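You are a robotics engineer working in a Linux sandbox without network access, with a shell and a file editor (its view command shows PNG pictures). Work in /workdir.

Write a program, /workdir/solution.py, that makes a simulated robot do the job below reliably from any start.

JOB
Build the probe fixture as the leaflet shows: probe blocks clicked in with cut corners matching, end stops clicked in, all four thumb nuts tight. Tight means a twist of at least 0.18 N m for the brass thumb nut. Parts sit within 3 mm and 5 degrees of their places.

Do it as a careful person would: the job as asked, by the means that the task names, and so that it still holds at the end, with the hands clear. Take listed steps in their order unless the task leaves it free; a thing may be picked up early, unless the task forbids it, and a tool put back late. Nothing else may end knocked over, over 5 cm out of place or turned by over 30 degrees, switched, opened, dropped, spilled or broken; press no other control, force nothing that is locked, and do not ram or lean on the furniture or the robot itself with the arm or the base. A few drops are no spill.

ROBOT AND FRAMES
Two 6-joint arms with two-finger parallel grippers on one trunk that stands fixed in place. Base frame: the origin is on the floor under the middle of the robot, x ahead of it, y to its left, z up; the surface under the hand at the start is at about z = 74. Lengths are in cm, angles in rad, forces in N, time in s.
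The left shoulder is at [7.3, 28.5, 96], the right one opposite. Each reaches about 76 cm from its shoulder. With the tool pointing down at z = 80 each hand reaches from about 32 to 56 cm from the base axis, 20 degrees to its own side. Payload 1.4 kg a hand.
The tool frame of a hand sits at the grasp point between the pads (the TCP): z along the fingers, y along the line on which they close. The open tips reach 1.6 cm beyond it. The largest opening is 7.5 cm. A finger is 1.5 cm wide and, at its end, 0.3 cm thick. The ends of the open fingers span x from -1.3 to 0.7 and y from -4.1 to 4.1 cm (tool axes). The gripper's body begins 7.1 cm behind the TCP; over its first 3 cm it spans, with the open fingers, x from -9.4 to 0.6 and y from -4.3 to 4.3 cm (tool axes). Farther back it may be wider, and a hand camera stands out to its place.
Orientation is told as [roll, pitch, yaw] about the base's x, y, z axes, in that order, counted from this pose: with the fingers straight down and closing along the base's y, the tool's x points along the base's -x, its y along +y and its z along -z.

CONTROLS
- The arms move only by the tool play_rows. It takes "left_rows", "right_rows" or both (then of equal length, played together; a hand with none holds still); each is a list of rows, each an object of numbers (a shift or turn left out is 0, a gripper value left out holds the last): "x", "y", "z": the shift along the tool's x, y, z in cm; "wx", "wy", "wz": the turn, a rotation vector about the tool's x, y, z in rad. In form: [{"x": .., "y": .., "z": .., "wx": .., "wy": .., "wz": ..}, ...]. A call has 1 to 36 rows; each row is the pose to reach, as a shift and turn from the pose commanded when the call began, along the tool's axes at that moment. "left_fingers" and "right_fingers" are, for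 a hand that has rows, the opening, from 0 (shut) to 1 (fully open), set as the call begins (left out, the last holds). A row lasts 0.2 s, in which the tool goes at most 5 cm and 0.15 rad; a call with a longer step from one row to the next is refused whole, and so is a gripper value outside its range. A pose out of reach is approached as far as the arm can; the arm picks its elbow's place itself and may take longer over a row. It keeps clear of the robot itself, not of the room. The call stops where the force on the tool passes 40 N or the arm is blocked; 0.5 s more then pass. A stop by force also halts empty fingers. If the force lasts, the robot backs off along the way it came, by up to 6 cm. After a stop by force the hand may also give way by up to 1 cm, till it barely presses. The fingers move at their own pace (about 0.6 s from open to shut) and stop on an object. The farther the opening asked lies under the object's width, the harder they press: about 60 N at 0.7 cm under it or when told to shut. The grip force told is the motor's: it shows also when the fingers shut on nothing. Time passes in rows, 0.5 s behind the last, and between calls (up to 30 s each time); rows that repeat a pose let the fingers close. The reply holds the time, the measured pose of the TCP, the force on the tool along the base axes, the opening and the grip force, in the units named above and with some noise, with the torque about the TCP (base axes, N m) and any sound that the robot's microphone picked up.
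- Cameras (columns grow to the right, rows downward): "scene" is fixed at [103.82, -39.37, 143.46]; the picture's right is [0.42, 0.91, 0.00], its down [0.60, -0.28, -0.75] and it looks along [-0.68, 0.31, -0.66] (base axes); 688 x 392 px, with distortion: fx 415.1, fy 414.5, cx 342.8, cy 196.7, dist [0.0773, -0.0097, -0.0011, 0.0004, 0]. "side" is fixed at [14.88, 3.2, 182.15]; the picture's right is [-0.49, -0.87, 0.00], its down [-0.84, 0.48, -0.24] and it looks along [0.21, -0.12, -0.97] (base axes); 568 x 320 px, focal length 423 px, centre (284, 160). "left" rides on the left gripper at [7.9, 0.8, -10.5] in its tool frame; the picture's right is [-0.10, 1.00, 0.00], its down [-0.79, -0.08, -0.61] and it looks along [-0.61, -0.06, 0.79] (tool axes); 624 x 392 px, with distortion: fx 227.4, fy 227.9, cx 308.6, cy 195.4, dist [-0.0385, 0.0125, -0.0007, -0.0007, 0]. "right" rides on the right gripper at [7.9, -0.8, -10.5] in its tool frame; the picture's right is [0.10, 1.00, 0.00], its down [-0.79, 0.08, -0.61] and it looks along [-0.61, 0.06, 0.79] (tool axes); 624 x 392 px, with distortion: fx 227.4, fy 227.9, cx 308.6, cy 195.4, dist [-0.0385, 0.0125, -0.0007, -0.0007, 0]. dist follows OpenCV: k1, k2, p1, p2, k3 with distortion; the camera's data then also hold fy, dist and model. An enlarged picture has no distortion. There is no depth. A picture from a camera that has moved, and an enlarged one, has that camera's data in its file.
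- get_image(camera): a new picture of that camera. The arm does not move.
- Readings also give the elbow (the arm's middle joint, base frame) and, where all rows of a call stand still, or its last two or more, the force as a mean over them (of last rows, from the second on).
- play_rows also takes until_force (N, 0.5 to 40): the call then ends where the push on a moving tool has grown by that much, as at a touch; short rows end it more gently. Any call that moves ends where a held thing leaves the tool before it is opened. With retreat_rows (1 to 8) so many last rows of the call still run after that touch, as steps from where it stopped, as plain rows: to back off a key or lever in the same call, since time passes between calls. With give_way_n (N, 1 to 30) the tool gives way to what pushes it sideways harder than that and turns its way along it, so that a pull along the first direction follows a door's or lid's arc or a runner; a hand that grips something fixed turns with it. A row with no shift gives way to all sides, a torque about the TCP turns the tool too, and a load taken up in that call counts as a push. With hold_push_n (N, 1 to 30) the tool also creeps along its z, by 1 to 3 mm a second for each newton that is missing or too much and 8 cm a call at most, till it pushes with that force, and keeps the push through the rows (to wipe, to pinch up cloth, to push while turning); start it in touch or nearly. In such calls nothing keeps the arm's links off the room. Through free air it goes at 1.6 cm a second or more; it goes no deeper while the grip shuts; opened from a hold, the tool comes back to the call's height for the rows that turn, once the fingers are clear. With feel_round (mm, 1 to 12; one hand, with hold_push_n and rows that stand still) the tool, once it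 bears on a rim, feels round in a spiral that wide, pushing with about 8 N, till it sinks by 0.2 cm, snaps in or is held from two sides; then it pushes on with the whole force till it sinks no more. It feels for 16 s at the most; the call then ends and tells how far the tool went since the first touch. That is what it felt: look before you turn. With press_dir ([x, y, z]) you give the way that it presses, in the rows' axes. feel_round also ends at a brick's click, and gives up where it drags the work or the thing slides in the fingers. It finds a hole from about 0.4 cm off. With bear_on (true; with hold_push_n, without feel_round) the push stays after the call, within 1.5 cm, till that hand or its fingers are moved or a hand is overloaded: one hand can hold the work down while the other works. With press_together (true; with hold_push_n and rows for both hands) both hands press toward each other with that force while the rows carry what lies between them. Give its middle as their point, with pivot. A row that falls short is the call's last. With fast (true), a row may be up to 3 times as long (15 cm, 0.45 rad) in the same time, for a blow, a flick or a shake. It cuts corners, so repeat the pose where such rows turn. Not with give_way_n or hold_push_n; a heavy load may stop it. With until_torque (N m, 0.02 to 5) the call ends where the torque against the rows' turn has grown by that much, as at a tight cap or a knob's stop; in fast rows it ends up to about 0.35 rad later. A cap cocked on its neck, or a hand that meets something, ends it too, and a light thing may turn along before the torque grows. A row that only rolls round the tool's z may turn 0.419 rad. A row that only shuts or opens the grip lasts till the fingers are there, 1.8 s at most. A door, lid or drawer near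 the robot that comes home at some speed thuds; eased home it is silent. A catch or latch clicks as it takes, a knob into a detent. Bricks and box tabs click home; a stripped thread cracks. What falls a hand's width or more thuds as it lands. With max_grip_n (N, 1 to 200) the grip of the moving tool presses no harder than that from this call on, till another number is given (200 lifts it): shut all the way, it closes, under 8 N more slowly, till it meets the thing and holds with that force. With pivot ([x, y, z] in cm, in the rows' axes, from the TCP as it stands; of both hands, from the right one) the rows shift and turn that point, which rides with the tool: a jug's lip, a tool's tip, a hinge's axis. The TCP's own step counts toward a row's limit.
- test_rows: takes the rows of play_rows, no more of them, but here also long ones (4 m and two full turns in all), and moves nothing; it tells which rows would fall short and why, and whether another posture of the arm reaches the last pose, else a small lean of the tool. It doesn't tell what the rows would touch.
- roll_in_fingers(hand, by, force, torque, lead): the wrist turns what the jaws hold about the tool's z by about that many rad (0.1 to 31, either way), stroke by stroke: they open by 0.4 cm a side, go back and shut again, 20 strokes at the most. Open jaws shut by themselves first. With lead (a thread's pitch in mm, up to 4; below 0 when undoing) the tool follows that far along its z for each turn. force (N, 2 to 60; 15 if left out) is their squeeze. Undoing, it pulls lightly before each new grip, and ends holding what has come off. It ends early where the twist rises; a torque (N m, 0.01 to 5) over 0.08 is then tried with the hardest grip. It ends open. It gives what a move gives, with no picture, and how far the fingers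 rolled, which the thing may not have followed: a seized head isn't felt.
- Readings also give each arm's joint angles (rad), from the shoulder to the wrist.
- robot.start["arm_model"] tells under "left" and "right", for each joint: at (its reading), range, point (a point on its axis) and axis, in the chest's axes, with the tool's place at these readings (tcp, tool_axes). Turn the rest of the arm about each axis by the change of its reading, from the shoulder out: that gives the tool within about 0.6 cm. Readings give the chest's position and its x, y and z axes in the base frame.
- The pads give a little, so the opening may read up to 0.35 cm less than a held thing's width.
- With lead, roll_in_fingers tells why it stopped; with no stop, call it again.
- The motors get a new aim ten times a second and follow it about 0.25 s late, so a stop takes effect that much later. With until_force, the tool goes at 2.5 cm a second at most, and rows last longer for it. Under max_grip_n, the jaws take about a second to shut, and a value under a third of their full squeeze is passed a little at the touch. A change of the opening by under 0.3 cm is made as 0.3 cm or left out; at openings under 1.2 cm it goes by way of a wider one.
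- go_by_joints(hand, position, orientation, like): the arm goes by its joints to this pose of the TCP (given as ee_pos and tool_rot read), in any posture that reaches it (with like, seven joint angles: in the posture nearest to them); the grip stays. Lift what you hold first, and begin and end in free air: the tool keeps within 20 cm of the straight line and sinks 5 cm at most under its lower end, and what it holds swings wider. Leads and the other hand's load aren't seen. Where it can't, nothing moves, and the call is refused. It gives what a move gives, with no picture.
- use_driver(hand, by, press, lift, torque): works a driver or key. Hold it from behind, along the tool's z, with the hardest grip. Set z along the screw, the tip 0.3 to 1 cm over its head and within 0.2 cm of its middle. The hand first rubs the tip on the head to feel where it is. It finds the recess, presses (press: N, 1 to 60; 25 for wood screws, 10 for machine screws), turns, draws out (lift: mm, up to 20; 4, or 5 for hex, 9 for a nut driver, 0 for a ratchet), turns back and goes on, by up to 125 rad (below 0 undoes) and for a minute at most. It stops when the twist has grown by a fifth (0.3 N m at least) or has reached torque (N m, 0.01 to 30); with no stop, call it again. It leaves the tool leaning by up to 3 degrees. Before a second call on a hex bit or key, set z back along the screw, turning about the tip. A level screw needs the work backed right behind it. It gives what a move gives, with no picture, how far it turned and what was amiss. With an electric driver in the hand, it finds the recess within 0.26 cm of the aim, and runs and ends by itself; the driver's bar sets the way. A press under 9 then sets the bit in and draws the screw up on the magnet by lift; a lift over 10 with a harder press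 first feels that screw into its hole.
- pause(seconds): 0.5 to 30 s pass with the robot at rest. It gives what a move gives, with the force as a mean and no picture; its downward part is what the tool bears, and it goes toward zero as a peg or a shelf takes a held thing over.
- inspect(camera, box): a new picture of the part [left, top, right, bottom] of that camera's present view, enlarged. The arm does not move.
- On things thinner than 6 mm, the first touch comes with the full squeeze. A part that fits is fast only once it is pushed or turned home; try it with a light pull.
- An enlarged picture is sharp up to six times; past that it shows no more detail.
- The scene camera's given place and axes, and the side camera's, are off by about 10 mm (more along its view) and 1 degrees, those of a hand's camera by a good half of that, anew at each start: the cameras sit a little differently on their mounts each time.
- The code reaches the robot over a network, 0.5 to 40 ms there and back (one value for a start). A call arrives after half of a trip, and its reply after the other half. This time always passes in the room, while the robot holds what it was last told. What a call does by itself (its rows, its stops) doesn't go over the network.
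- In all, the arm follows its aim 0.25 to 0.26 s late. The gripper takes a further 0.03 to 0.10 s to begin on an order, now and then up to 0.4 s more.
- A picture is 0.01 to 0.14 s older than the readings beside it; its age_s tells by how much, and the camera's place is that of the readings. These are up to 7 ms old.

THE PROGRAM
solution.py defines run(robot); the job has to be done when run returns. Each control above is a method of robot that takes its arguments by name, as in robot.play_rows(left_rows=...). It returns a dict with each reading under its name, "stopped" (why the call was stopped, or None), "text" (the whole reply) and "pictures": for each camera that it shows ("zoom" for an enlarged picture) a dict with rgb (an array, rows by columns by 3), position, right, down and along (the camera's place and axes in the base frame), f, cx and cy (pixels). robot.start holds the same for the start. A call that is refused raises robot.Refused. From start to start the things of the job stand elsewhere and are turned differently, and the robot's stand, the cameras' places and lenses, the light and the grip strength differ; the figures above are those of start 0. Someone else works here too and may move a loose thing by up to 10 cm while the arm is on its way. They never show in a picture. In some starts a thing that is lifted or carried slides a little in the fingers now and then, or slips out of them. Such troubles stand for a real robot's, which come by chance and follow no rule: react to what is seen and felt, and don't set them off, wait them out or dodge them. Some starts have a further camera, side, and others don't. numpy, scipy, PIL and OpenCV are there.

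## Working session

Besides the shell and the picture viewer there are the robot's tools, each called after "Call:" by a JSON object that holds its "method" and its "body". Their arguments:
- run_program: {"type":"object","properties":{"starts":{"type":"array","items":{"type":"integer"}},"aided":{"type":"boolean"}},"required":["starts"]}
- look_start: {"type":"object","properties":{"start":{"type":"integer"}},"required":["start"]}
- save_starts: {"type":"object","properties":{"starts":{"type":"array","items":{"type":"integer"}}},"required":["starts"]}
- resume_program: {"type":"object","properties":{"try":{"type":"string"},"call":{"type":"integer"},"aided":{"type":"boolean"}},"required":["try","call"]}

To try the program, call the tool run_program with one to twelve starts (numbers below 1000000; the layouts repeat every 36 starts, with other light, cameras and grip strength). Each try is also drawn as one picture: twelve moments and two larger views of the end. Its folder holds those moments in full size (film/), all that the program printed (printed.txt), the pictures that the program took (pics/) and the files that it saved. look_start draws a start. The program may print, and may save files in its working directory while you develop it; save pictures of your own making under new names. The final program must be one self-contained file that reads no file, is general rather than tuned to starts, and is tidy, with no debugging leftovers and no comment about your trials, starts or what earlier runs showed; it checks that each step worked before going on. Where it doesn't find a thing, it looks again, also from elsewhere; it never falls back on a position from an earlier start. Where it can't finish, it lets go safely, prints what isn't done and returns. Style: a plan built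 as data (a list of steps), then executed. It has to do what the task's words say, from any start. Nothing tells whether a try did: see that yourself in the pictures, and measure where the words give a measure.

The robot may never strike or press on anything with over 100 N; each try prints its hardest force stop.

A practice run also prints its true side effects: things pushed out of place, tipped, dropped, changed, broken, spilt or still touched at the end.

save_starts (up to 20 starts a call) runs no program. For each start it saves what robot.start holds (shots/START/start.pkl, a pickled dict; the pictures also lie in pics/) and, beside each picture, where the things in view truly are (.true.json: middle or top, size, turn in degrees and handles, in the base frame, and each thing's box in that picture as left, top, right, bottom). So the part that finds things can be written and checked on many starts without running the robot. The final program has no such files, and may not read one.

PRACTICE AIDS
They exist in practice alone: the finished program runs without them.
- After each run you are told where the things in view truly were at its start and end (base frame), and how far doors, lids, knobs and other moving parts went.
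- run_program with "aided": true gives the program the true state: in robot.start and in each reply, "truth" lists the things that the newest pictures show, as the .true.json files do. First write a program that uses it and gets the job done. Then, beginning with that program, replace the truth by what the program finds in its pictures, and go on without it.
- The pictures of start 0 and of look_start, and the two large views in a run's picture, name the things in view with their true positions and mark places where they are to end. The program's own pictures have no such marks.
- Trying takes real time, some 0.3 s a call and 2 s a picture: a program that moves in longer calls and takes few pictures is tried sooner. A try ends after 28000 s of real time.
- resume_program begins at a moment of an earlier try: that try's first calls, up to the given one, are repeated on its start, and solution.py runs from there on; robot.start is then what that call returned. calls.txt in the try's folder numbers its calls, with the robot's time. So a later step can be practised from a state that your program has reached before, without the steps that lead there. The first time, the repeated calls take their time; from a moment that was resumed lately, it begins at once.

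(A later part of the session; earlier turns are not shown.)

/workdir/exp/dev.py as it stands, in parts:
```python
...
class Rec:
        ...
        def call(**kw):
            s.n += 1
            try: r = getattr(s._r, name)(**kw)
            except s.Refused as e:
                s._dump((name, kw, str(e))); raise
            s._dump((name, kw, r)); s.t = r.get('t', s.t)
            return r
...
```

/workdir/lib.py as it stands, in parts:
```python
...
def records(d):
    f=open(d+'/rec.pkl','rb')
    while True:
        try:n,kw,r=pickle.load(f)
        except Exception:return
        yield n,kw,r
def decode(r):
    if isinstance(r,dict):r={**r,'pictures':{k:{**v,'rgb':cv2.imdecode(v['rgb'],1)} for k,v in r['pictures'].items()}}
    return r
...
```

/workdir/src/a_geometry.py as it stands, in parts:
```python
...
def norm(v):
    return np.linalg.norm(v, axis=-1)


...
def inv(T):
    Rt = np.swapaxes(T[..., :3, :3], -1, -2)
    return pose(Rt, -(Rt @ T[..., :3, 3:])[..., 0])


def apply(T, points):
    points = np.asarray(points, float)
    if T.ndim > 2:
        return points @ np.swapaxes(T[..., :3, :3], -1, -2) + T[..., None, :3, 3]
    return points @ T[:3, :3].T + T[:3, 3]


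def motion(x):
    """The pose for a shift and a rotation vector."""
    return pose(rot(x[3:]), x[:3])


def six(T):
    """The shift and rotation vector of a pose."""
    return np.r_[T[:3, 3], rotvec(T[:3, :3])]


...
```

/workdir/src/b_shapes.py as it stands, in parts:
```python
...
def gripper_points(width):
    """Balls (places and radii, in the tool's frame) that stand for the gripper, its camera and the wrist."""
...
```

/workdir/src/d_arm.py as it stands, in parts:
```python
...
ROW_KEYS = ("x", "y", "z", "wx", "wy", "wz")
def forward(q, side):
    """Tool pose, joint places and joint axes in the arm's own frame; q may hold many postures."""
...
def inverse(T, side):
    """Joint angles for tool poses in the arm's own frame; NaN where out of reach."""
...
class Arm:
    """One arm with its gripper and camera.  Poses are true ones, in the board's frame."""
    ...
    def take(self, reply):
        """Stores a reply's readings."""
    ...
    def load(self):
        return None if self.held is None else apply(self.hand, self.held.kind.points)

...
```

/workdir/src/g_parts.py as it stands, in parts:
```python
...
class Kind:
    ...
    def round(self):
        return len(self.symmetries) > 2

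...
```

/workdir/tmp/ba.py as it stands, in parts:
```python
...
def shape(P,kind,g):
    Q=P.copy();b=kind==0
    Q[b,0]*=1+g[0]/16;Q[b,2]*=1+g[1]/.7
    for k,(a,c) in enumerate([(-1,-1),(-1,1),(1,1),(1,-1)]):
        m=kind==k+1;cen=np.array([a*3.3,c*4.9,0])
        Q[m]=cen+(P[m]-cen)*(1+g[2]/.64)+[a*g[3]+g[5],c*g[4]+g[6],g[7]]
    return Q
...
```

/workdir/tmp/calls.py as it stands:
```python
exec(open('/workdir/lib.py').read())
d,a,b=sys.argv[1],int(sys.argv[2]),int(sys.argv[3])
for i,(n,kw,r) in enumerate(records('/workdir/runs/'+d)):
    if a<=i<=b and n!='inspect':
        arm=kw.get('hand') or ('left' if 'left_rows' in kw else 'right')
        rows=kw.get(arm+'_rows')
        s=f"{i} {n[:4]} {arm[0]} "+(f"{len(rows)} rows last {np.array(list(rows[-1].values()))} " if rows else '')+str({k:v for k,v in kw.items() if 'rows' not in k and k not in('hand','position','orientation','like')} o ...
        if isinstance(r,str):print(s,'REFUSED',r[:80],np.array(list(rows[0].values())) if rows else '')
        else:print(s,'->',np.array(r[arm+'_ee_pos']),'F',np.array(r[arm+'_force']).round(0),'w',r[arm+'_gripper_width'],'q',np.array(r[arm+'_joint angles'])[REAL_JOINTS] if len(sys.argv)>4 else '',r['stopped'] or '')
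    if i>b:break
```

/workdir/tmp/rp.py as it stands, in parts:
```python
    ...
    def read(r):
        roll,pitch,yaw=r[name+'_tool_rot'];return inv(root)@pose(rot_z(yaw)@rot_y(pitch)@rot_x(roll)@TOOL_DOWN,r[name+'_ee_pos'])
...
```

```bash
cd /workdir && echo 18; ./lg 029_start18 80 999 'marks|SNAP|CPU|lifted|heat|above|down|identify|key ' | W=120 cut -c1-120 | awk '/pick red/{f=1} f' | head -48; echo 0; ./lg 029_start0 270 999 'marks|SNAP|CPU|lifted|heat|above|down|identify|key ' | cut -c1-120; echo 31;  ./lg 029_start31 110 999 'marks|SNAP|CPU|lifted|heat|above|down|identify|key '| cut -c1-120
```

```text
18
216 pick red right cost 5.8 open 4.4 lean 45 rest None
220 see red [-1.33 1.16 1.93 0.45 -0.02 -0.04] m 0.93 n 109 fill 0.88
225 gripped 2.5 2.6 [0.31 0.47 0.63]
227 see red [-0.37 -0.34 0.1 0.6 0.07 0.03] m 0.72 n 69 fill 0.89
227 goal 1.1 [0.27 0.4 0.4] lean 45 slack 0.29
230 see red [-0.36 -0.28 0.13 0.66 0.02 -0.13] m 0.75 n 70 fill 0.87
234 see red [-0.37 -0.4 0.18 0.42 -0.02 -0.07] m 0.88 n 44 fill 0.79
237 touched [0. 0.] [1.12 -1.65 0.37]
238 press 7 [0.81 -1.69 -0.73] [6.7 4.9 5.2] 0
239 press 12 [-0.89 -1.44 -3.46] [3.5 3.4 11.2] 0
240 press 17 [-3.25 -2.32 -5.88] [1.4 0.5 17.7] 0
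241 stopped stopped in row 3 (right hand): the arm was blocked; the commanded pose is now the measured one
245 pull 0.87
245 TROUBLE click in the red - the red probe block didn't click in
259 pick red left cost 0.5 open 4.4 lean 7 rest None
263 see red [0. 0. 0. 0. 0. 0.] m 0.00 n 0 fill 0.00
263 TROUBLE click in the red - the red probe block doesn't lie as it did
271 TROUBLE click in the red - the red probe block is not where it was
291 keyed red 179 [0. -0. 1.]
291 pick red left cost 0.5 open 4.4 lean 0 rest None
294 see red [-1.65 0.29 -0.78 -0.08 0.07 0.07] m 0.91 n 115 fill 0.91
299 gripped 2.5 2.6 [-0.87 -0.07 -1.04]
301 see red [0.18 -0.38 0.82 0.54 -0.02 0.05] m 0.91 n 77 fill 0.86
301 goal 0.5 [0.4 0.4 0.4] lean 0 slack 0.28
305 see red [0.12 -0.39 0.92 0.21 0.01 0.07] m 0.59 n 50 fill 0.74
309 see red [0.11 4.07 3.62 -0.12 -0.01 0.04] m 0.40 n 25 fill 0.74
309 SLID [-4.16 -0.11 -3.6 0.01 0.12 -0.04]
312 touched [0. 0.] [-0.57 0.9 10.04]
317 see red [0.04 -0.58 1.2 -0.02 -0.02 0.04] m 0.41 n 26 fill 0.73
320 touched [0. 0.] [-0.13 -0.16 10.21]
325 see red [0.02 -0.54 1.2 -0.02 -0.02 0.04] m 0.40 n 25 fill 0.72
328 touched [1.3 0.] [0.3 -0.54 15.15]
333 see red [0.08 -0.48 1.16 -0.02 -0.02 0.06] m 0.41 n 26 fill 0.73
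337 touched [-1.3 0.] [-2.08 -0.88 15.52]
342 see red [0.05 -0.34 0.98 -0.01 -0. 0.02] m 0.40 n 25 fill 0.73
347 touched [0. 1.3] [0.64 -1.2 15.92]
352 see red [0.11 -0.51 1.32 -0.02 -0.02 0.05] m 0.49 n 26 fill 0.73
355 touched [0. -1.3] [-1.18 -1.91 15.32]
360 see red [0.07 -0.5 1.24 -0.04 -0. 0.02] m 0.41 n 26 fill 0.72
365 touched [1.69 1.69] [0.7 -2.83 15.3]
370 see red [0.14 -0.14 0.69 -0.01 -0.01 0.05] m 0.40 n 25 fill 0.73
374 touched [-1.69 -1.69] [-1.63 0.32 15.45]
379 see red [0.11 -0.49 1.33 -0.02 0. 0.02] m 0.41 n 26 fill 0.73
383 touched [1.69 -1.69] [0.83 -2.7 15.18]
388 see red [0.12 -0.43 1.15 -0.02 -0.02 0.06] m 0.41 n 26 fill 0.73
393 touched [-1.69 1.69] [-2.44 -2.27 14.55]
394 TROUBLE click in the red - the red probe block doesn't go into its socket
0
270 touched [0. 0.] [-2.32 0.03 2.74]
271 press 7 [-2.37 -0.76 1.67] [-0.7 -1.2 6.7] 0
272 press 12 [-2.61 -0.48 0.25] [3.5 2.8 10.2] 0
273 press 17 [-2.89 -0.62 -2.14] [-3.3 -1. 15.4] 1
279 see yellow [-0.35 -0.03 1.2 0.02 -0.12 0.07] m 0.98 n 118 fill 0.99
279 DONE click in the yellow
285 keyed red 2 [-0. 0. 1.]
285 pick red right cost 1.0 open 4.4 lean 15 rest None
288 see red [0.04 2.39 1.08 0.03 0.04 -0.09] m 0.97 n 111 fill 0.91
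293 gripped 2.51 2.6 [-0.02 0.54 0.51]
295 see red [0.03 -0.51 0.23 1.1 0.02 0.] m 0.64 n 57 fill 0.84
295 goal 0.2 [0.4 0.4 0.4] lean 15 slack 0.33
298 see red [-0.18 0.56 -0.41 -0.82 0.02 -0.03] m 0.71 n 63 fill 0.67
302 see red [0.15 -1.26 0.75 0. -0.03 0.07] m 0.64 n 47 fill 0.58
306 touched [0. 0.] [-0.38 0.86 1.23]
307 press 7 [-0.55 0.7 -0.03] [0.3 0. 5.3] 0
308 press 12 [-1. 0.48 -1.61] [2.6 1.5 12.4] 0
309 press 17 [-2.18 0.74 -3.01] [-4. -2.9 16.1] 0
310 press 22 [-2.48 1.02 -4.21] [-0.6 -0.3 21.6] 0
311 press 27 [-4.31 -0.21 -7.7] [2.6 2.1 25.3] 1
312 TROUBLE click in the red - row 1 steps farther than a row can; nothing moved
313 TROUBLE click in the red - row 1 steps farther than a row can; nothing moved
314 TROUBLE click in the red - row 1 steps farther than a row can; nothing moved
315 TROUBLE click in the red - row 1 steps farther than a row can; nothing moved
31
123 pick green right cost 3.3 open 5.2 lean 7 rest None
126 see green [-1.03 -1.11 0.2 -0.01 0.4 -0.03] m 0.82 n 119 fill 0.95
140 pick green right cost 5.0 open 5.2 lean 38 rest None
143 see green [-1.69 -0.27 1.85 -0.09 -0.18 0.09] m 0.76 n 115 fill 0.91
150 gripped 3.29 3.4 [-0.99 -5.23 0.73]
152 see green [-0.49 0.04 0.74 0.11 -0.04 -0.05] m 0.65 n 65 fill 0.72
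152 goal 2.2 [0.3 0.3 0.3] lean 38 slack 0.72
155 see green [-0.09 0.04 0.5 0.08 0. -0.03] m 0.60 n 60 fill 0.75
159 see green [-0.1 0.03 0.57 0.07 0.27 -0.03] m 0.77 n 76 fill 0.74
164 touched [0. 0.] [16.98 -24.77 6.81]
169 see green [-0.7 -0.01 0.73 0.03 0.41 -0.02] m 0.66 n 66 fill 0.73
174 touched [0. 0.] [19.5 -20.88 7.45]
179 see green [-2.32 0.09 1.22 0.05 0.98 -0.02] m 0.66 n 67 fill 0.73
179 SLID [0.59 0.07 -2.25 -0.02 0.98 0.05]
184 touched [1.3 0.] [19.71 -22.41 7.37]
189 see green [-0.97 0.04 0.27 -0. 0.32 -0.01] m 0.65 n 65 fill 0.74
194 touched [-1.3 0.] [17.93 -19.28 8.08]
199 see green [-1.09 0.04 0.32 -0.01 0.33 -0.01] m 0.64 n 64 fill 0.74
204 touched [0. 1.3] [19.49 -19.68 7.01]
209 see green [-0.97 0.03 0.28 -0.02 0.33 -0.] m 0.65 n 65 fill 0.73
214 touched [0. -1.3] [18.22 -25.43 7.53]
219 see green [-1.05 0.04 0.3 -0.03 0.36 -0.] m 0.64 n 64 fill 0.73
224 touched [1.69 1.69] [19.38 -23.1 6.7]
229 see green [-1.64 0.08 0.47 0. 0.47 -0.01] m 0.73 n 73 fill 0.73
229 SLID [0.77 0.08 -1.32 0. 0.47 0.01]
234 touched [-1.69 -1.69] [18.05 -25.25 6.92]
239 see green [0.29 0.01 -0.07 -0.03 -0.05 0.01] m 0.66 n 65 fill 0.74
244 touched [1.69 -1.69] [18.48 -26.56 4.85]
249 see green [0.2 -0. -0.03 -0.02 -0.04 0.01] m 0.66 n 65 fill 0.74
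254 touched [-1.69 1.69] [18.39 -21.67 7.83]
255 TROUBLE click in the green - the green probe block doesn't go into its socket
257 TROUBLE click in the green - no free way found
```

```bash
cd /workdir && ./lg 029_start18 245 291 'SNAP|CPU|lifted|above|down' | cut -c1-130; echo 20; ./lg 029_start20 345 999 'marks|SNAP|CPU|lifted|above|down|key ' | cut -c1-130; python3 tmp/calls.py 029_start18 237 241; python3 tmp/calls.py 029_start0 309 311
```

```text
245 pull 0.87
245 TROUBLE click in the red - the red probe block didn't click in
249 marks right 0.09 0.64 126 [0. 1.1 -0.2 -0.2 -0.1 -0.1]
255 marks right 0.08 0.9 200 [0.6 0.8 0.1 -0.1 0. -0.]
258 marks right 0.08 0.91 237 [-1.2 -1.1 -0.4 -0.1 0.1 -0.1]
259 identify red 2 [-16.95 -3. 1.45] up [-0. 0. 1.] yaw -1 m 0.82 fill 0.88 score 15.2 gap 0.13
259 pick red left cost 0.5 open 4.4 lean 7 rest None
262 marks left 0.1 0.84 260 [-1. -1.3 0.2 0.4 0.2 -0.3]
263 see red [0. 0. 0. 0. 0. 0.] m 0.00 n 0 fill 0.00
263 TROUBLE click in the red - the red probe block doesn't lie as it did
267 marks left 0.09 0.82 272 [0.8 0.5 -0.1 0.2 0.2 0.1]
270 marks left 0.09 0.91 205 [-0.9 0.6 -0. 0.3 -0.1 -0.]
271 identify red 2 [-17.84 -3.54 3.41] up [-0.7 0.71 0.02] yaw -105 m 0.04 fill 0.04 score -7.9 gap 1.28
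271 TROUBLE click in the red - the red probe block is not where it was
275 marks left 0.09 0.8 185 [-0.5 1.6 0.1 -0. 0.3 -0.]
276 heat red 0.77 [-19.2 -10.4 1.2]
276 identify red 1 [-19.83 -9.78 1.31] up [-0. -0. 1.] yaw 0 m 0.99 fill 0.88 score 11.4 gap -0.02
278 marks left 0.09 0.91 193 [-0. -0.1 -0. -0.1 -0.1 0.2]
281 marks left 0.09 0.79 158 [-0.4 -0.8 -0.2 -0.2 0. -0.1]
282 identify red 2 [-19.84 -9.73 1.38] up [-0. 0. 1.] yaw -1 m 0.75 fill 0.86 score 14.2 gap 0.05
284 marks left 0.13 0.69 128 [0.6 0.8 -1.5 0.2 0.2 0.2]
285 key red [-0.07 0.95 0.3] -0.21
287 marks left 0.1 0.76 168 [0.7 0.6 0. 0. 0.1 0.2]
288 key red [-0.08 0.93 0.35] -0.36
290 marks left 0.1 0.96 94 [2.4 0.2 2. 0.1 0.1 -0.3]
291 key red [0.32 0.88 0.36] -0.35
291 keyed red 179 [0. -0. 1.]
291 pick red left cost 0.5 open 4.4 lean 0 rest None
20
346 see red [0.06 0.41 1.13 0.22 -0.1 0.05] m 0.74 n 46 fill 0.58
349 touched [0. 0.] [-0.84 -1.39 1.32]
350 press 7 [-0.82 -2.19 -0.47] [2.7 1. 7.2] 0
351 press 12 [-1.24 -2.52 -3.08] [2.7 0.4 11.8] 0
352 press 17 [-2.04 -3.5 -5.53] [3.3 1.4 16.2] 0
353 press 22 [-3.21 -3.95 -7.65] [0.8 -0.3 20.4] 1
359 see red [-0.08 -0.38 0.68 0.27 -0.19 -0.18] m 0.92 n 73 fill 0.76
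359 DONE click in the red
365 identify spring 2 [-13.63 2.98 1.07] up [0. 0. 1.] yaw -3 m 0.49 fill 0.83 score 6.7 gap -0.23
365 pick spring left cost 1.0 open 3.2 lean 15 rest None
369 see spring [0.25 0.35 0.03 0.12 -0.08 -0.13] m 0.38 n 27 fill 0.93
374 gripped 1.33 1.4 [0.74 -0.17 -0.69]
376 see spring [1.43 0. -1.11 0. -0.94 -0.] m 0.44 n 8 fill 0.92
376 goal 0.7 [0.29 0.4 0.4] lean 15 slack 0.22
380 see spring [0.4 -0.02 0.28 0. 0.03 -0.] m 0.42 n 8 fill 0.94
384 see spring [-0.04 -0.04 0.84 -0. 0.45 -0.] m 0.56 n 10 fill 0.96
387 touched [0. 0.] [0.27 1.52 38.63]
392 see spring [-0.2 -0.11 1. 0. 0.46 -0.] m 0.61 n 11 fill 0.95
395 touched [0. 0.] [-0.18 0.98 33.05]
397 lowered [-0.16 -0.71 -0.26]
401 see spring [1.45 0.5 -1.26 0.46 -0.85 0.29] m 0.94 n 45 fill 0.82
401 DONE put a spring on the far left post
408 identify spring 2 [10.59 -12.79 0.99] up [0. -0. 1.] yaw -4 m 0.54 fill 0.86 score 7.3 gap -0.31
408 pick spring right cost 1.8 open 3.2 lean 23 rest None
411 see spring [4.54 -0.54 -1.03 -0.01 0.05 -0.07] m 0.77 n 54 fill 0.92
418 gripped 1.07 1.4 [9.81 -0.52 -1.93]
420 see spring [-1.65 -0.13 -2.63 -0.04 -0.19 0.] m 0.78 n 25 fill 0.97
420 SLID [2.52 -0.12 1.85 0.03 -0.19 -0.01]
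420 goal 0.6 [0.07 0.37 0.4] lean 20 slack 0.30
420 TROUBLE put a spring on the far right post - no free way found
433 identify spring 2 [-6.6 -10.82 -0.03] up [0. 1. 0.] yaw 62 m 0.26 fill 0.65 score 1.3 gap -0.73
433 TROUBLE put a spring on the far right post - the spring is not where it was
438 heat spring 0.31 [-8.8 -0.4 1.2]
438 identify spring 1 [-7.84 0.47 1.17] up [0. 1. -0.] yaw -1 m 0.65 fill 0.96 score 4.8 gap -0.84
444 identify spring 2 [-7.08 -1.09 0.02] up [0.62 0.54 0.57] yaw -107 m 0.71 fill 0.86 score 1.7 gap -1.29
444 heat spring 0.31 [-8.8 -4.4 1.2]
444 identify spring 1 [-7.92 -4.18 1.33] up [0. 1. -0.] yaw 0 m 0.54 fill 0.98 score 4.7 gap -0.73
450 identify spring 2 [-8.75 -2.48 3.1] up [-0. -0. 1.] yaw 1 m 0.03 fill 0.29 score 0.1 gap 0.05
450 TROUBLE put a spring on the far right post - the spring is not where it was
455 heat spring 0.31 [-8.8 -3.2 1.2]
455 identify spring 1 [-7.96 -3.41 1.17] up [0. 1. -0.] yaw -1 m 0.53 fill 0.98 score 4.5 gap -0.74
461 identify spring 2 [-7.96 -3.45 1.11] up [0. 1. -0.] yaw 0 m 0.34 fill 0.37 score 1.3 gap -0.74
461 TROUBLE put a spring on the far right post - the spring is not where it was
237 play r 3 rows last [ 2.34  1.15  0.56 -0.03  0.07  0.04]  -> [48.05 16.27 79.69] F [-1. -0.  2.] w 2.5 q  
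238 play r 3 rows last [ 2.94  1.19  1.   -0.03  0.07  0.04]  -> [48.02 16.28 79.58] F [7. 5. 5.] w 2.5 q  
239 play r 3 rows last [ 3.64  1.74  1.27 -0.04  0.1   0.05]  -> [47.86 16.32 79.3 ] F [ 4.  3. 11.] w 2.5 q  
240 play r 3 rows last [ 3.58  1.75  1.47 -0.05  0.09  0.04]  -> [47.65 16.26 79.04] F [ 1.  0. 18.] w 2.5 q  
241 play r 3 rows last [ 3.43  1.63  1.43 -0.05  0.1   0.04]  -> [47.86 16.46 79.77] F [-5. -5. -0.] w 2.5 q  stopped in row 3 (right hand): the arm was blocked; the commanded pose is now the measured one
309 play r 3 rows last [ 1.27  0.99  1.75 -0.04  0.03  0.01]  -> [48.01  0.73 78.73] F [-4. -3. 16.] w 2.51 q  
310 play r 3 rows last [ 1.21  1.06  1.73 -0.04  0.03  0.01]  -> [47.98  0.76 78.61] F [-1. -0. 22.] w 2.51 q  
311 play r 3 rows last [ 1.19  0.96  1.72 -0.04  0.03  0.01]  -> [47.82  0.65 78.25] F [ 3.  2. 25.] w 2.51 q  
```

```bash
cd /workdir && rm -f tmp/a.png; cat show.py | head -20; ./show.py 029_start18 246 312 6 0.75
```

```text
#!/usr/bin/env python3
"""show.py [rundir] [from] [to] [cols] [scale]: tiles the v*.png of a run into tmp/a.png"""
import sys,glob,os,cv2,numpy as np
a=sys.argv[1:]
d=sorted(glob.glob('/workdir/runs/*'))[-1] if not a or a[0]=='-' else glob.glob('/workdir/runs/'+a[0]+'*')[0]
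lo,hi,cols,sc=(int(a[1]) if len(a)>1 else 0),(int(a[2]) if len(a)>2 else 99999),(int(a[3]) if len(a)>3 else 3),(float(a[4]) if len(a)>4 else 1)
fs=[f for f in sorted(glob.glob(d+'/v*.??g')) if lo<=int(os.path.basename(f)[1:5])<=hi][:30]
if os.path.exists('/workdir/tmp/a.png'):os.remove('/workdir/tmp/a.png')
H=int(388*sc);ims=[cv2.imread(f) for f in fs];ims=[cv2.resize(i,(int(i.shape[1]*H/i.shape[0]),H),interpolation=cv2.INTER_AREA if H<i.shape[0] else cv2.INTER_CUBIC) for i in ims]
W=int(624*sc)*cols;rows=[];x=W
for i in ims:
    if x+i.shape[1]>W:rows.append(np.zeros((H,W,3),np.uint8));x=0
    rows[-1][:,x:x+i.shape[1]]=i;x+=i.shape[1]
cv2.imwrite('/workdir/tmp/a.png',np.vstack(rows));print(d,[os.path.basename(f)[1:5] for f in fs])
/workdir/runs/029_start18 ['0249', '0255', '0258', '0259', '0259', '0262', '0263', '0267', '0270', '0271', '0271', '0275', '0276', '0276', '0278', '0281', '0282', '0282', '0284', '0285', '0285', '0287', '0288', '0288', '0290', '0291', '0291', '0293', '0294', '0301']
```

```bash
cd /workdir && cat > pv.py <<'E'
#!/usr/bin/env python3
"""pv.py height cols run:call,call... : tiles chosen v*.jpg"""
import sys,glob,os,cv2,numpy as np
H,cols=int(sys.argv[1]),int(sys.argv[2]);ims=[]
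for a in sys.argv[3:]:
    d,cs=a.split(':')
    for c in cs.split(','):
        lo,hi=(map(int,c.split('-')) if '-' in c else (int(c),int(c)))
        ims+=[cv2.imread(f) for f in sorted(glob.glob(f'/workdir/runs/{d}/v*.jpg')) if lo<=int(os.path.basename(f)[1:5])<=hi]
if os.path.exists('/workdir/tmp/a.png'):os.remove('/workdir/tmp/a.png')
ims=[cv2.resize(i,(int(i.shape[1]*H/i.shape[0]),H),interpolation=cv2.INTER_AREA if H<i.shape[0] else cv2.INTER_CUBIC) for i in ims[:40]]
W=H*cols;rows=[];x=W
for i in ims:
    if x+i.shape[1]>W:rows.append(np.zeros((H,W,3),np.uint8));x=0
    rows[-1][:,x:x+i.shape[1]]=i;x+=i.shape[1]
cv2.imwrite('/workdir/tmp/a.png',np.vstack(rows))
E
chmod +x pv.py; ./pv.py 250 6 029_start18:285,288,291,305,309 029_start20:365,369,376,384,401,411
```

```text
(no output)
```

View /workdir/tmp/a.png

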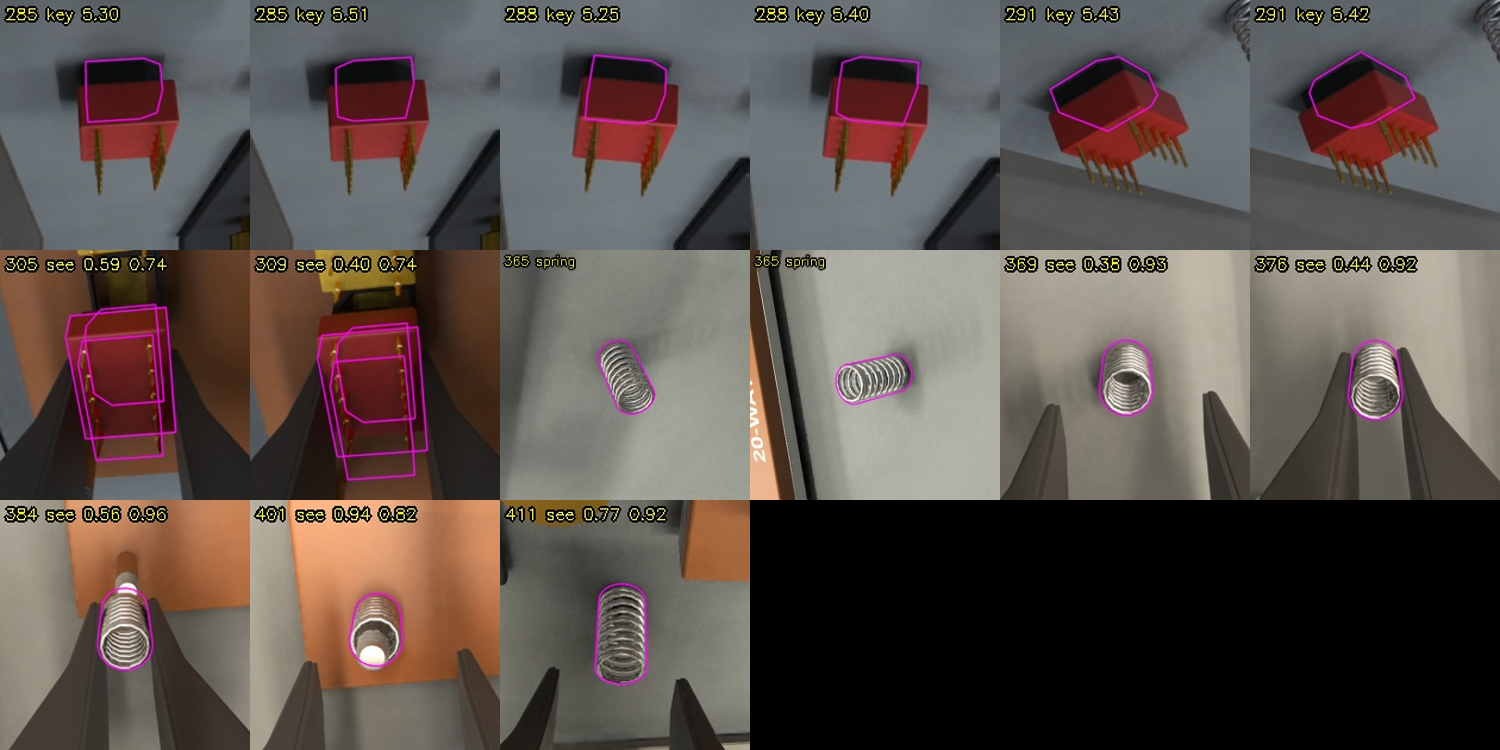

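```bash
cd /workdir && python3 tmp/calls.py 029_start20 409 424 q | cut -c1-200; ./lg 029_start20 409 432 'SNAP' 
```

```text
409 play r 18 rows last [ 0.42 -0.35  4.62  0.69  0.23  1.24] {'right_fingers': 0.4266666666666667} -> [ 61.55 -14.6   78.99] F [12.  3. -0.] w 3.16 q [0.26 1.23 0.66 0.85 1.62 0.37] 
412 play r 3 rows last [-0.5   0.2   1.04 -0.   -0.01 -0.01]  -> [ 62.   -14.48  77.75] F [12.  3. -2.] w 3.16 q [0.26 1.29 0.58 0.87 1.62 0.36] 
413 play r 5 rows last [ 0.71 -0.27  1.26 -0.    0.01  0.01]  -> [ 62.3  -14.52  77.14] F [-11.  -3.   1.] w 3.16 q [0.26 1.31 0.59 0.84 1.62 0.36] 
414 play r 5 rows last [ 0.57 -0.07  0.51 -0.    0.    0.  ]  -> [ 62.02 -14.56  76.44] F [3. 1. 2.] w 3.16 q [0.26 1.3  0.63 0.81 1.62 0.36] 
415 play r 5 rows last [ 0.42 -0.04  0.91 -0.    0.    0.  ]  -> [ 61.95 -14.61  76.36] F [2. 1. 4.] w 3.16 q [0.26 1.28 0.67 0.79 1.62 0.36] 
416 play r 5 rows last [ 0.01  0.07  0.   -0.    0.    0.  ]  -> [ 61.93 -14.59  76.34] F [1. 0. 4.] w 3.16 q [0.26 1.28 0.67 0.79 1.62 0.36] 
417 play r 5 rows last [ 0.01  0.05  0.   -0.    0.    0.  ]  -> [ 61.92 -14.46  76.37] F [ 1. -0.  4.] w 3.16 q [0.26 1.28 0.67 0.79 1.62 0.36] 
418 play r 1 rows last [0. 0. 0. 0. 0. 0.] {'max_grip_n': 12, 'right_fingers': 0.0} -> [ 62.12 -14.55  76.41] F [10.  2.  3.] w 1.07 q [0.26 1.28 0.66 0.79 1.63 0.36] 
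419 play r 6 rows last [-3.32  0.43 -3.74 -0.01  0.01  0.01]  -> [ 64.34 -13.96  77.94] F [-4. -1.  3.] w 1.07 q [0.26 1.43 0.31 0.93 1.63 0.37] 
421 play r 4 rows last [-0.33  0.29  4.28 -0.03 -0.04  0.01]  -> [ 65.97 -13.68  80.85] F [-12.  -3.  10.] w 1.07 q [0.26 1.36 0.38 0.85 1.63 0.37] 
422 play r 27 rows last [ 20.7  -40.08 -18.93   0.07   0.02  -0.12]  -> [ 32.71 -52.11  80.07] F [2. 0. 1.] w 1.07 q [-0.73  0.38  2.14  0.34  1.33 -0.67] 
424 play r 6 rows last [ 2.27  0.23  4.7  -0.02  0.01  0.01]  -> [ 32.37 -52.08  76.13] F [-2.  1. 10.] w 1.07 q [-0.74  0.49  2.17  0.2   1.33 -0.67] 
410 marks right 0.08 0.87 150 [2. 1.7 0.4 0. 0.2 0.]
411 see spring [4.54 -0.54 -1.03 -0.01 0.05 -0.07] m 0.77 n 54 fill 0.92
417 down [7.77 0.38 -2.32]
418 gripped 1.07 1.4 [9.81 -0.52 -1.93]
419 lifted [0.37 -10.87 12.78 0.57 0.8 -0.11] [-3.7 -0.7 3.1]
420 see spring [-1.65 -0.13 -2.63 -0.04 -0.19 0.] m 0.78 n 25 fill 0.97
420 SLID [2.52 -0.12 1.85 0.03 -0.19 -0.01]
420 goal 0.6 [0.07 0.37 0.4] lean 20 slack 0.30
420 TROUBLE put a spring on the far right post - no free way found
423 marks right 0.1 0.85 114 [0.7 -1.8 0.8 0.2 0.2 -0.1]
429 marks right 0.08 0.75 237 [-1.4 0.2 0.1 -0.4 0.3 -0.4]
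432 marks right 0.08 0.95 285 [-2.1 -0.2 -0.2 -0.1 0.2 -0.]
```

```bash
cd /workdir && cat > tmp/t.py <<'E'
exec(open('/workdir/lib.py').read())
from scipy.optimize import least_squares
T,short,F,root=pickle.load(open('/workdir/tmp/body.pkl','rb'))
def bx(w,lo,hi):
    lo,hi=np.array(lo),np.array(hi);d=np.abs(w-(lo+hi)/2)-(hi-lo)/2
    return norm(np.maximum(d,0))+np.minimum(d.max(-1),0)
pts,rad=gripper_points(7.5)
def arm(T,w):
    q=inverse(inv(root)@T,1);pl=apply(root,forward(q,1)[1])
    A,B=pl[:,1,None],pl[:,2,None];t=np.clip(((w-A)*(B-A)).sum(-1)/26.4**2,-.2,1)
    return norm(w-A-t[...,None]*(B-A))
W=apply(T,pts);AR=(arm(T,W)-rad).min(1)
def gap(p):return bx(W,[-20,-p[1],p[2]],[p[0],p[1],p[3]])-rad-p[4]
x0=np.array([14,41,80,84,2,6])
r=least_squares(lambda p:np.r_[np.minimum(gap(p).min(1),AR-p[5])+short,(p-x0)*.3],x0,loss='cauchy',f_scale=.4)
e=r.fun[:len(T)];print(r.x,np.percentile(e,[1,5,25,50,75,95,99]))
k=gap(r.x).argmin(1);w=W[np.arange(len(T)),k];b=gap(r.x).min(1)<AR-r.x[5]
for y in range(-50,20,10):
    s=b&(abs(w[:,1]-y)<5);print(y,s.sum(),np.percentile(e[s],[10,50,90]) if s.any() else '')
for nm,s in(('tip',pts[k,2]>-2),('finger',(pts[k,2]<=-2)&(pts[k,2]>-7)),('body',(pts[k,2]==-7.4)),('cam',pts[k,0]>5),('wrist',(pts[k,2]<-10)&(pts[k,0]<0))):
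    s=s&b;print(nm,s.sum(),np.percentile(e[s],[10,50,90]) if s.any() else '')
for nm,s in(('x<-6',pts[k,0]<-6),('-6..-2',(pts[k,0]>=-6)&(pts[k,0]<-2)),('-2..1',(pts[k,0]>=-2)&(pts[k,0]<1))):
    s=s&b;print(nm,s.sum(),np.percentile(e[s],[10,50,90]) if s.any() else '')
E
python3 tmp/t.py
```

```text
[15.63 43.13 79.9  85.17  0.87  3.18] [-2.34 -1.62 -0.39 -0.    0.14  0.37  0.82]
-50 2 [0.22 0.35 0.49]
-40 77 [-1.16 -0.06  0.22]
-30 53 [-0.66  0.02  0.23]
-20 57 [-1.19  0.05  0.24]
-10 60 [-0.62  0.01  0.3 ]
0 50 [-1.04 -0.02  0.26]
10 37 [-1.2   0.04  0.21]
tip 108 [-0.11  0.05  0.27]
finger 142 [-0.21  0.08  0.27]
body 8 [-0.6  -0.27 -0.1 ]
cam 78 [-1.82 -0.95 -0.12]
wrist 5 [-1.89 -0.63 -0.24]
x<-6 30 [-0.4   0.07  0.24]
-6..-2 26 [-0.6  -0.26  0.  ]
-2..1 207 [-0.11  0.07  0.3 ]
```

```bash
cd /workdir && cat tmp/rp.py; cat > tmp/t.py <<'E'
exec(open('/workdir/lib.py').read())
for d in sorted(glob.glob('/workdir/runs/0[012]*_*')):
  if not os.path.exists(d+'/rec.pkl'):continue
  big=[]
  for i,(n,kw,r) in enumerate(records(d)):
    if i==0:
        try:
            class R:start=decode(r)
            A={k:Arm(R,k,np.eye(4)) for k in('left','right')}
        except Exception:break
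    if n=='play_rows' and isinstance(r,dict):
        a=A['left' if 'left_rows' in kw else 'right'];before=a.read
        a.aim=a.aim@motion(np.array([kw[a.name+'_rows'][-1].get(k,0) for k in ROW_KEYS]));a.take(r)
        e=six(inv(before if r['stopped'] else a.read)@a.aim)
        if r['stopped'] and 'blocked' in r['stopped'] :print(d[-11:],i,'BLOCKED',norm(e[:3]).round(1),norm(e[3:]).round(2),inverse(a.aim,a.side)-inverse(before,a.side),r['stopped'][:20])
        elif norm(e[:3])>9:big.append((norm(e[:3]).round(1),norm(e[3:]).round(2),i,inverse(a.aim,a.side)-a.q))
        if r['stopped'] or 'hold_push_n' in kw:a.aim=a.read
    if n=='go_by_joints' and isinstance(r,dict):a=A[kw['hand']];a.take(r);a.aim=a.read
  if big:print(d[-11:],max(big,key=lambda b:b[0]))
E
python3 tmp/t.py | sed 's/np.float64//g'
```

```text
exec(open('/workdir/lib.py').read())
# replay aims: per-call joint aims vs result
def replay(d,name):
    side=1 if name=='right' else -1
    it=records(d);_,_,st=next(it)
    lay=st['arm_model'][name];root=shift(*(np.array(st["chest position"]) + [*lay["point"][0][:2], lay["point"][1][2]]))
    def read(r):
        roll,pitch,yaw=r[name+'_tool_rot'];return inv(root)@pose(rot_z(yaw)@rot_y(pitch)@rot_x(roll)@TOOL_DOWN,r[name+'_ee_pos'])
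    aim=read(st);q=inverse(aim,side)
    for n,(c,kw,r) in enumerate(it,1):
        if not isinstance(r,dict):continue
        if c=='play_rows' and name+'_rows' in kw:
            rows=[aim@motion(np.array([x.get(k,0) for k in ROW_KEYS])) for x in kw[name+'_rows']]
            a0=inverse(aim,side);aim=rows[-1];q1=inverse(read(r),side)
            yield n,len(rows),a0,inverse(aim,side),q,q1,kw,r
            q=q1
        if c=='go_by_joints' and kw['hand']==name:
            aim=read({name+'_tool_rot':kw['orientation'],name+'_ee_pos':kw['position']});q=inverse(read(r),side)
if __name__=='__main__':
  for n,k,a0,a1,q0,q1,kw,r in replay('runs/024_start18','left'):
    if 325<=n<=346 or 380<=n<=386:print(n,k,'aim-q0',(a1-q0)/DEG,'moved',(q1-q0)/DEG,'lead',(a1-q1)/DEG)
024_start18 298 BLOCKED 17.6 0.48 [ 0.    0.16  0.09  0.21  0.13 -0.  ] stopped in row 3 (ri
024_start18 ((13.6), (0.37), 297, array([-0.  ,  0.12,  0.07,  0.17,  0.1 , -0.  ]))
/029_start0 ((11.6), (0.27), 311, array([ 0.  ,  0.16,  0.08,  0.03,  0.01, -0.  ]))
029_start18 241 BLOCKED 17.7 0.48 [ 0.    0.16  0.09  0.21  0.13 -0.  ] stopped in row 3 (ri
029_start18 ((14.0), (0.37), 162, array([ 0.  ,  0.14,  0.09,  0.13,  0.07, -0.  ]))
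029_start20 ((12.4), (0.32), 353, array([ 0.  ,  0.14,  0.08,  0.09,  0.09, -0.  ]))
```

```bash
cd /workdir && cat > tmp/t.py <<'E'
exec(open('/workdir/lib.py').read())
for i,(n,kw,r) in enumerate(records('runs/029_start20')):
    if 349<=i<=357 and n=='play_rows':print(i,len(kw['right_rows']),[round(x['z'],1) for x in kw['right_rows']],r['t'],r['right_ee_pos'],r['right_force'],[l for l in r['text'].split('\n') if 'heard' in l or 'stop' in l])
E
python3 tmp/t.py; ls runs/029_start20 | grep -v '^v0' | tr '\n' ' '; grep -i -A12 "moving\|went" runs/029_start20/printed.txt | head; sed -n 350,357p runs/029_start20/calls.txt | cut -c1-200; ./pv.py 300 4 029_start20:346,359,401
```

```text
349 3 [0.3, 0.5, 0.5] 494.8 [53.15, -0.0, 79.4] [6.8, 2.7, -0.5] []
350 3 [0.7, 1.4, 1.4] 496.0 [53.15, -0.08, 79.22] [2.7, 1.0, 7.2] []
351 3 [0.8, 1.6, 1.6] 497.1 [53.09, -0.11, 78.96] [2.7, 0.4, 11.8] []
352 3 [0.9, 1.7, 1.7] 498.2 [53.02, -0.2, 78.71] [3.3, 1.4, 16.2] []
353 3 [0.8, 1.6, 1.6] 499.3 [52.92, -0.23, 78.49] [0.8, -0.3, 20.4] ['heard: snap']
354 4 [-2.2, -4.7, -7.3, -7.3] 500.8 [53.19, -0.08, 79.31] [8.2, 3.9, 1.7] ['heard: pop']
355 3 [-0.5, -1.1, -1.1] 501.9 [53.13, -0.04, 79.39] [4.1, 2.1, -0.7] []
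356 1 [0.0] 502.9 [53.05, -0.09, 79.3] [2.1, 0.4, -0.7] ['heard: snap']
357 5 [-0.9, -2.2, -3.5, -4.3, -4.5] 504.4 [53.01, -0.32, 84.31] [-1.6, -0.6, -1.3] []
calls.txt film film.png log.txt pics printed.txt rec.pkl snap_0.pkl snap_1.pkl snap_2.pkl snap_3.pkl snap_4.pkl snap_5.pkl solution.py 350 496.0 s play_rows
351 497.1 s play_rows
352 498.2 s play_rows
353 499.3 s play_rows
354 500.8 s play_rows
355 501.9 s play_rows
356 502.9 s play_rows
357 504.4 s play_rows
```

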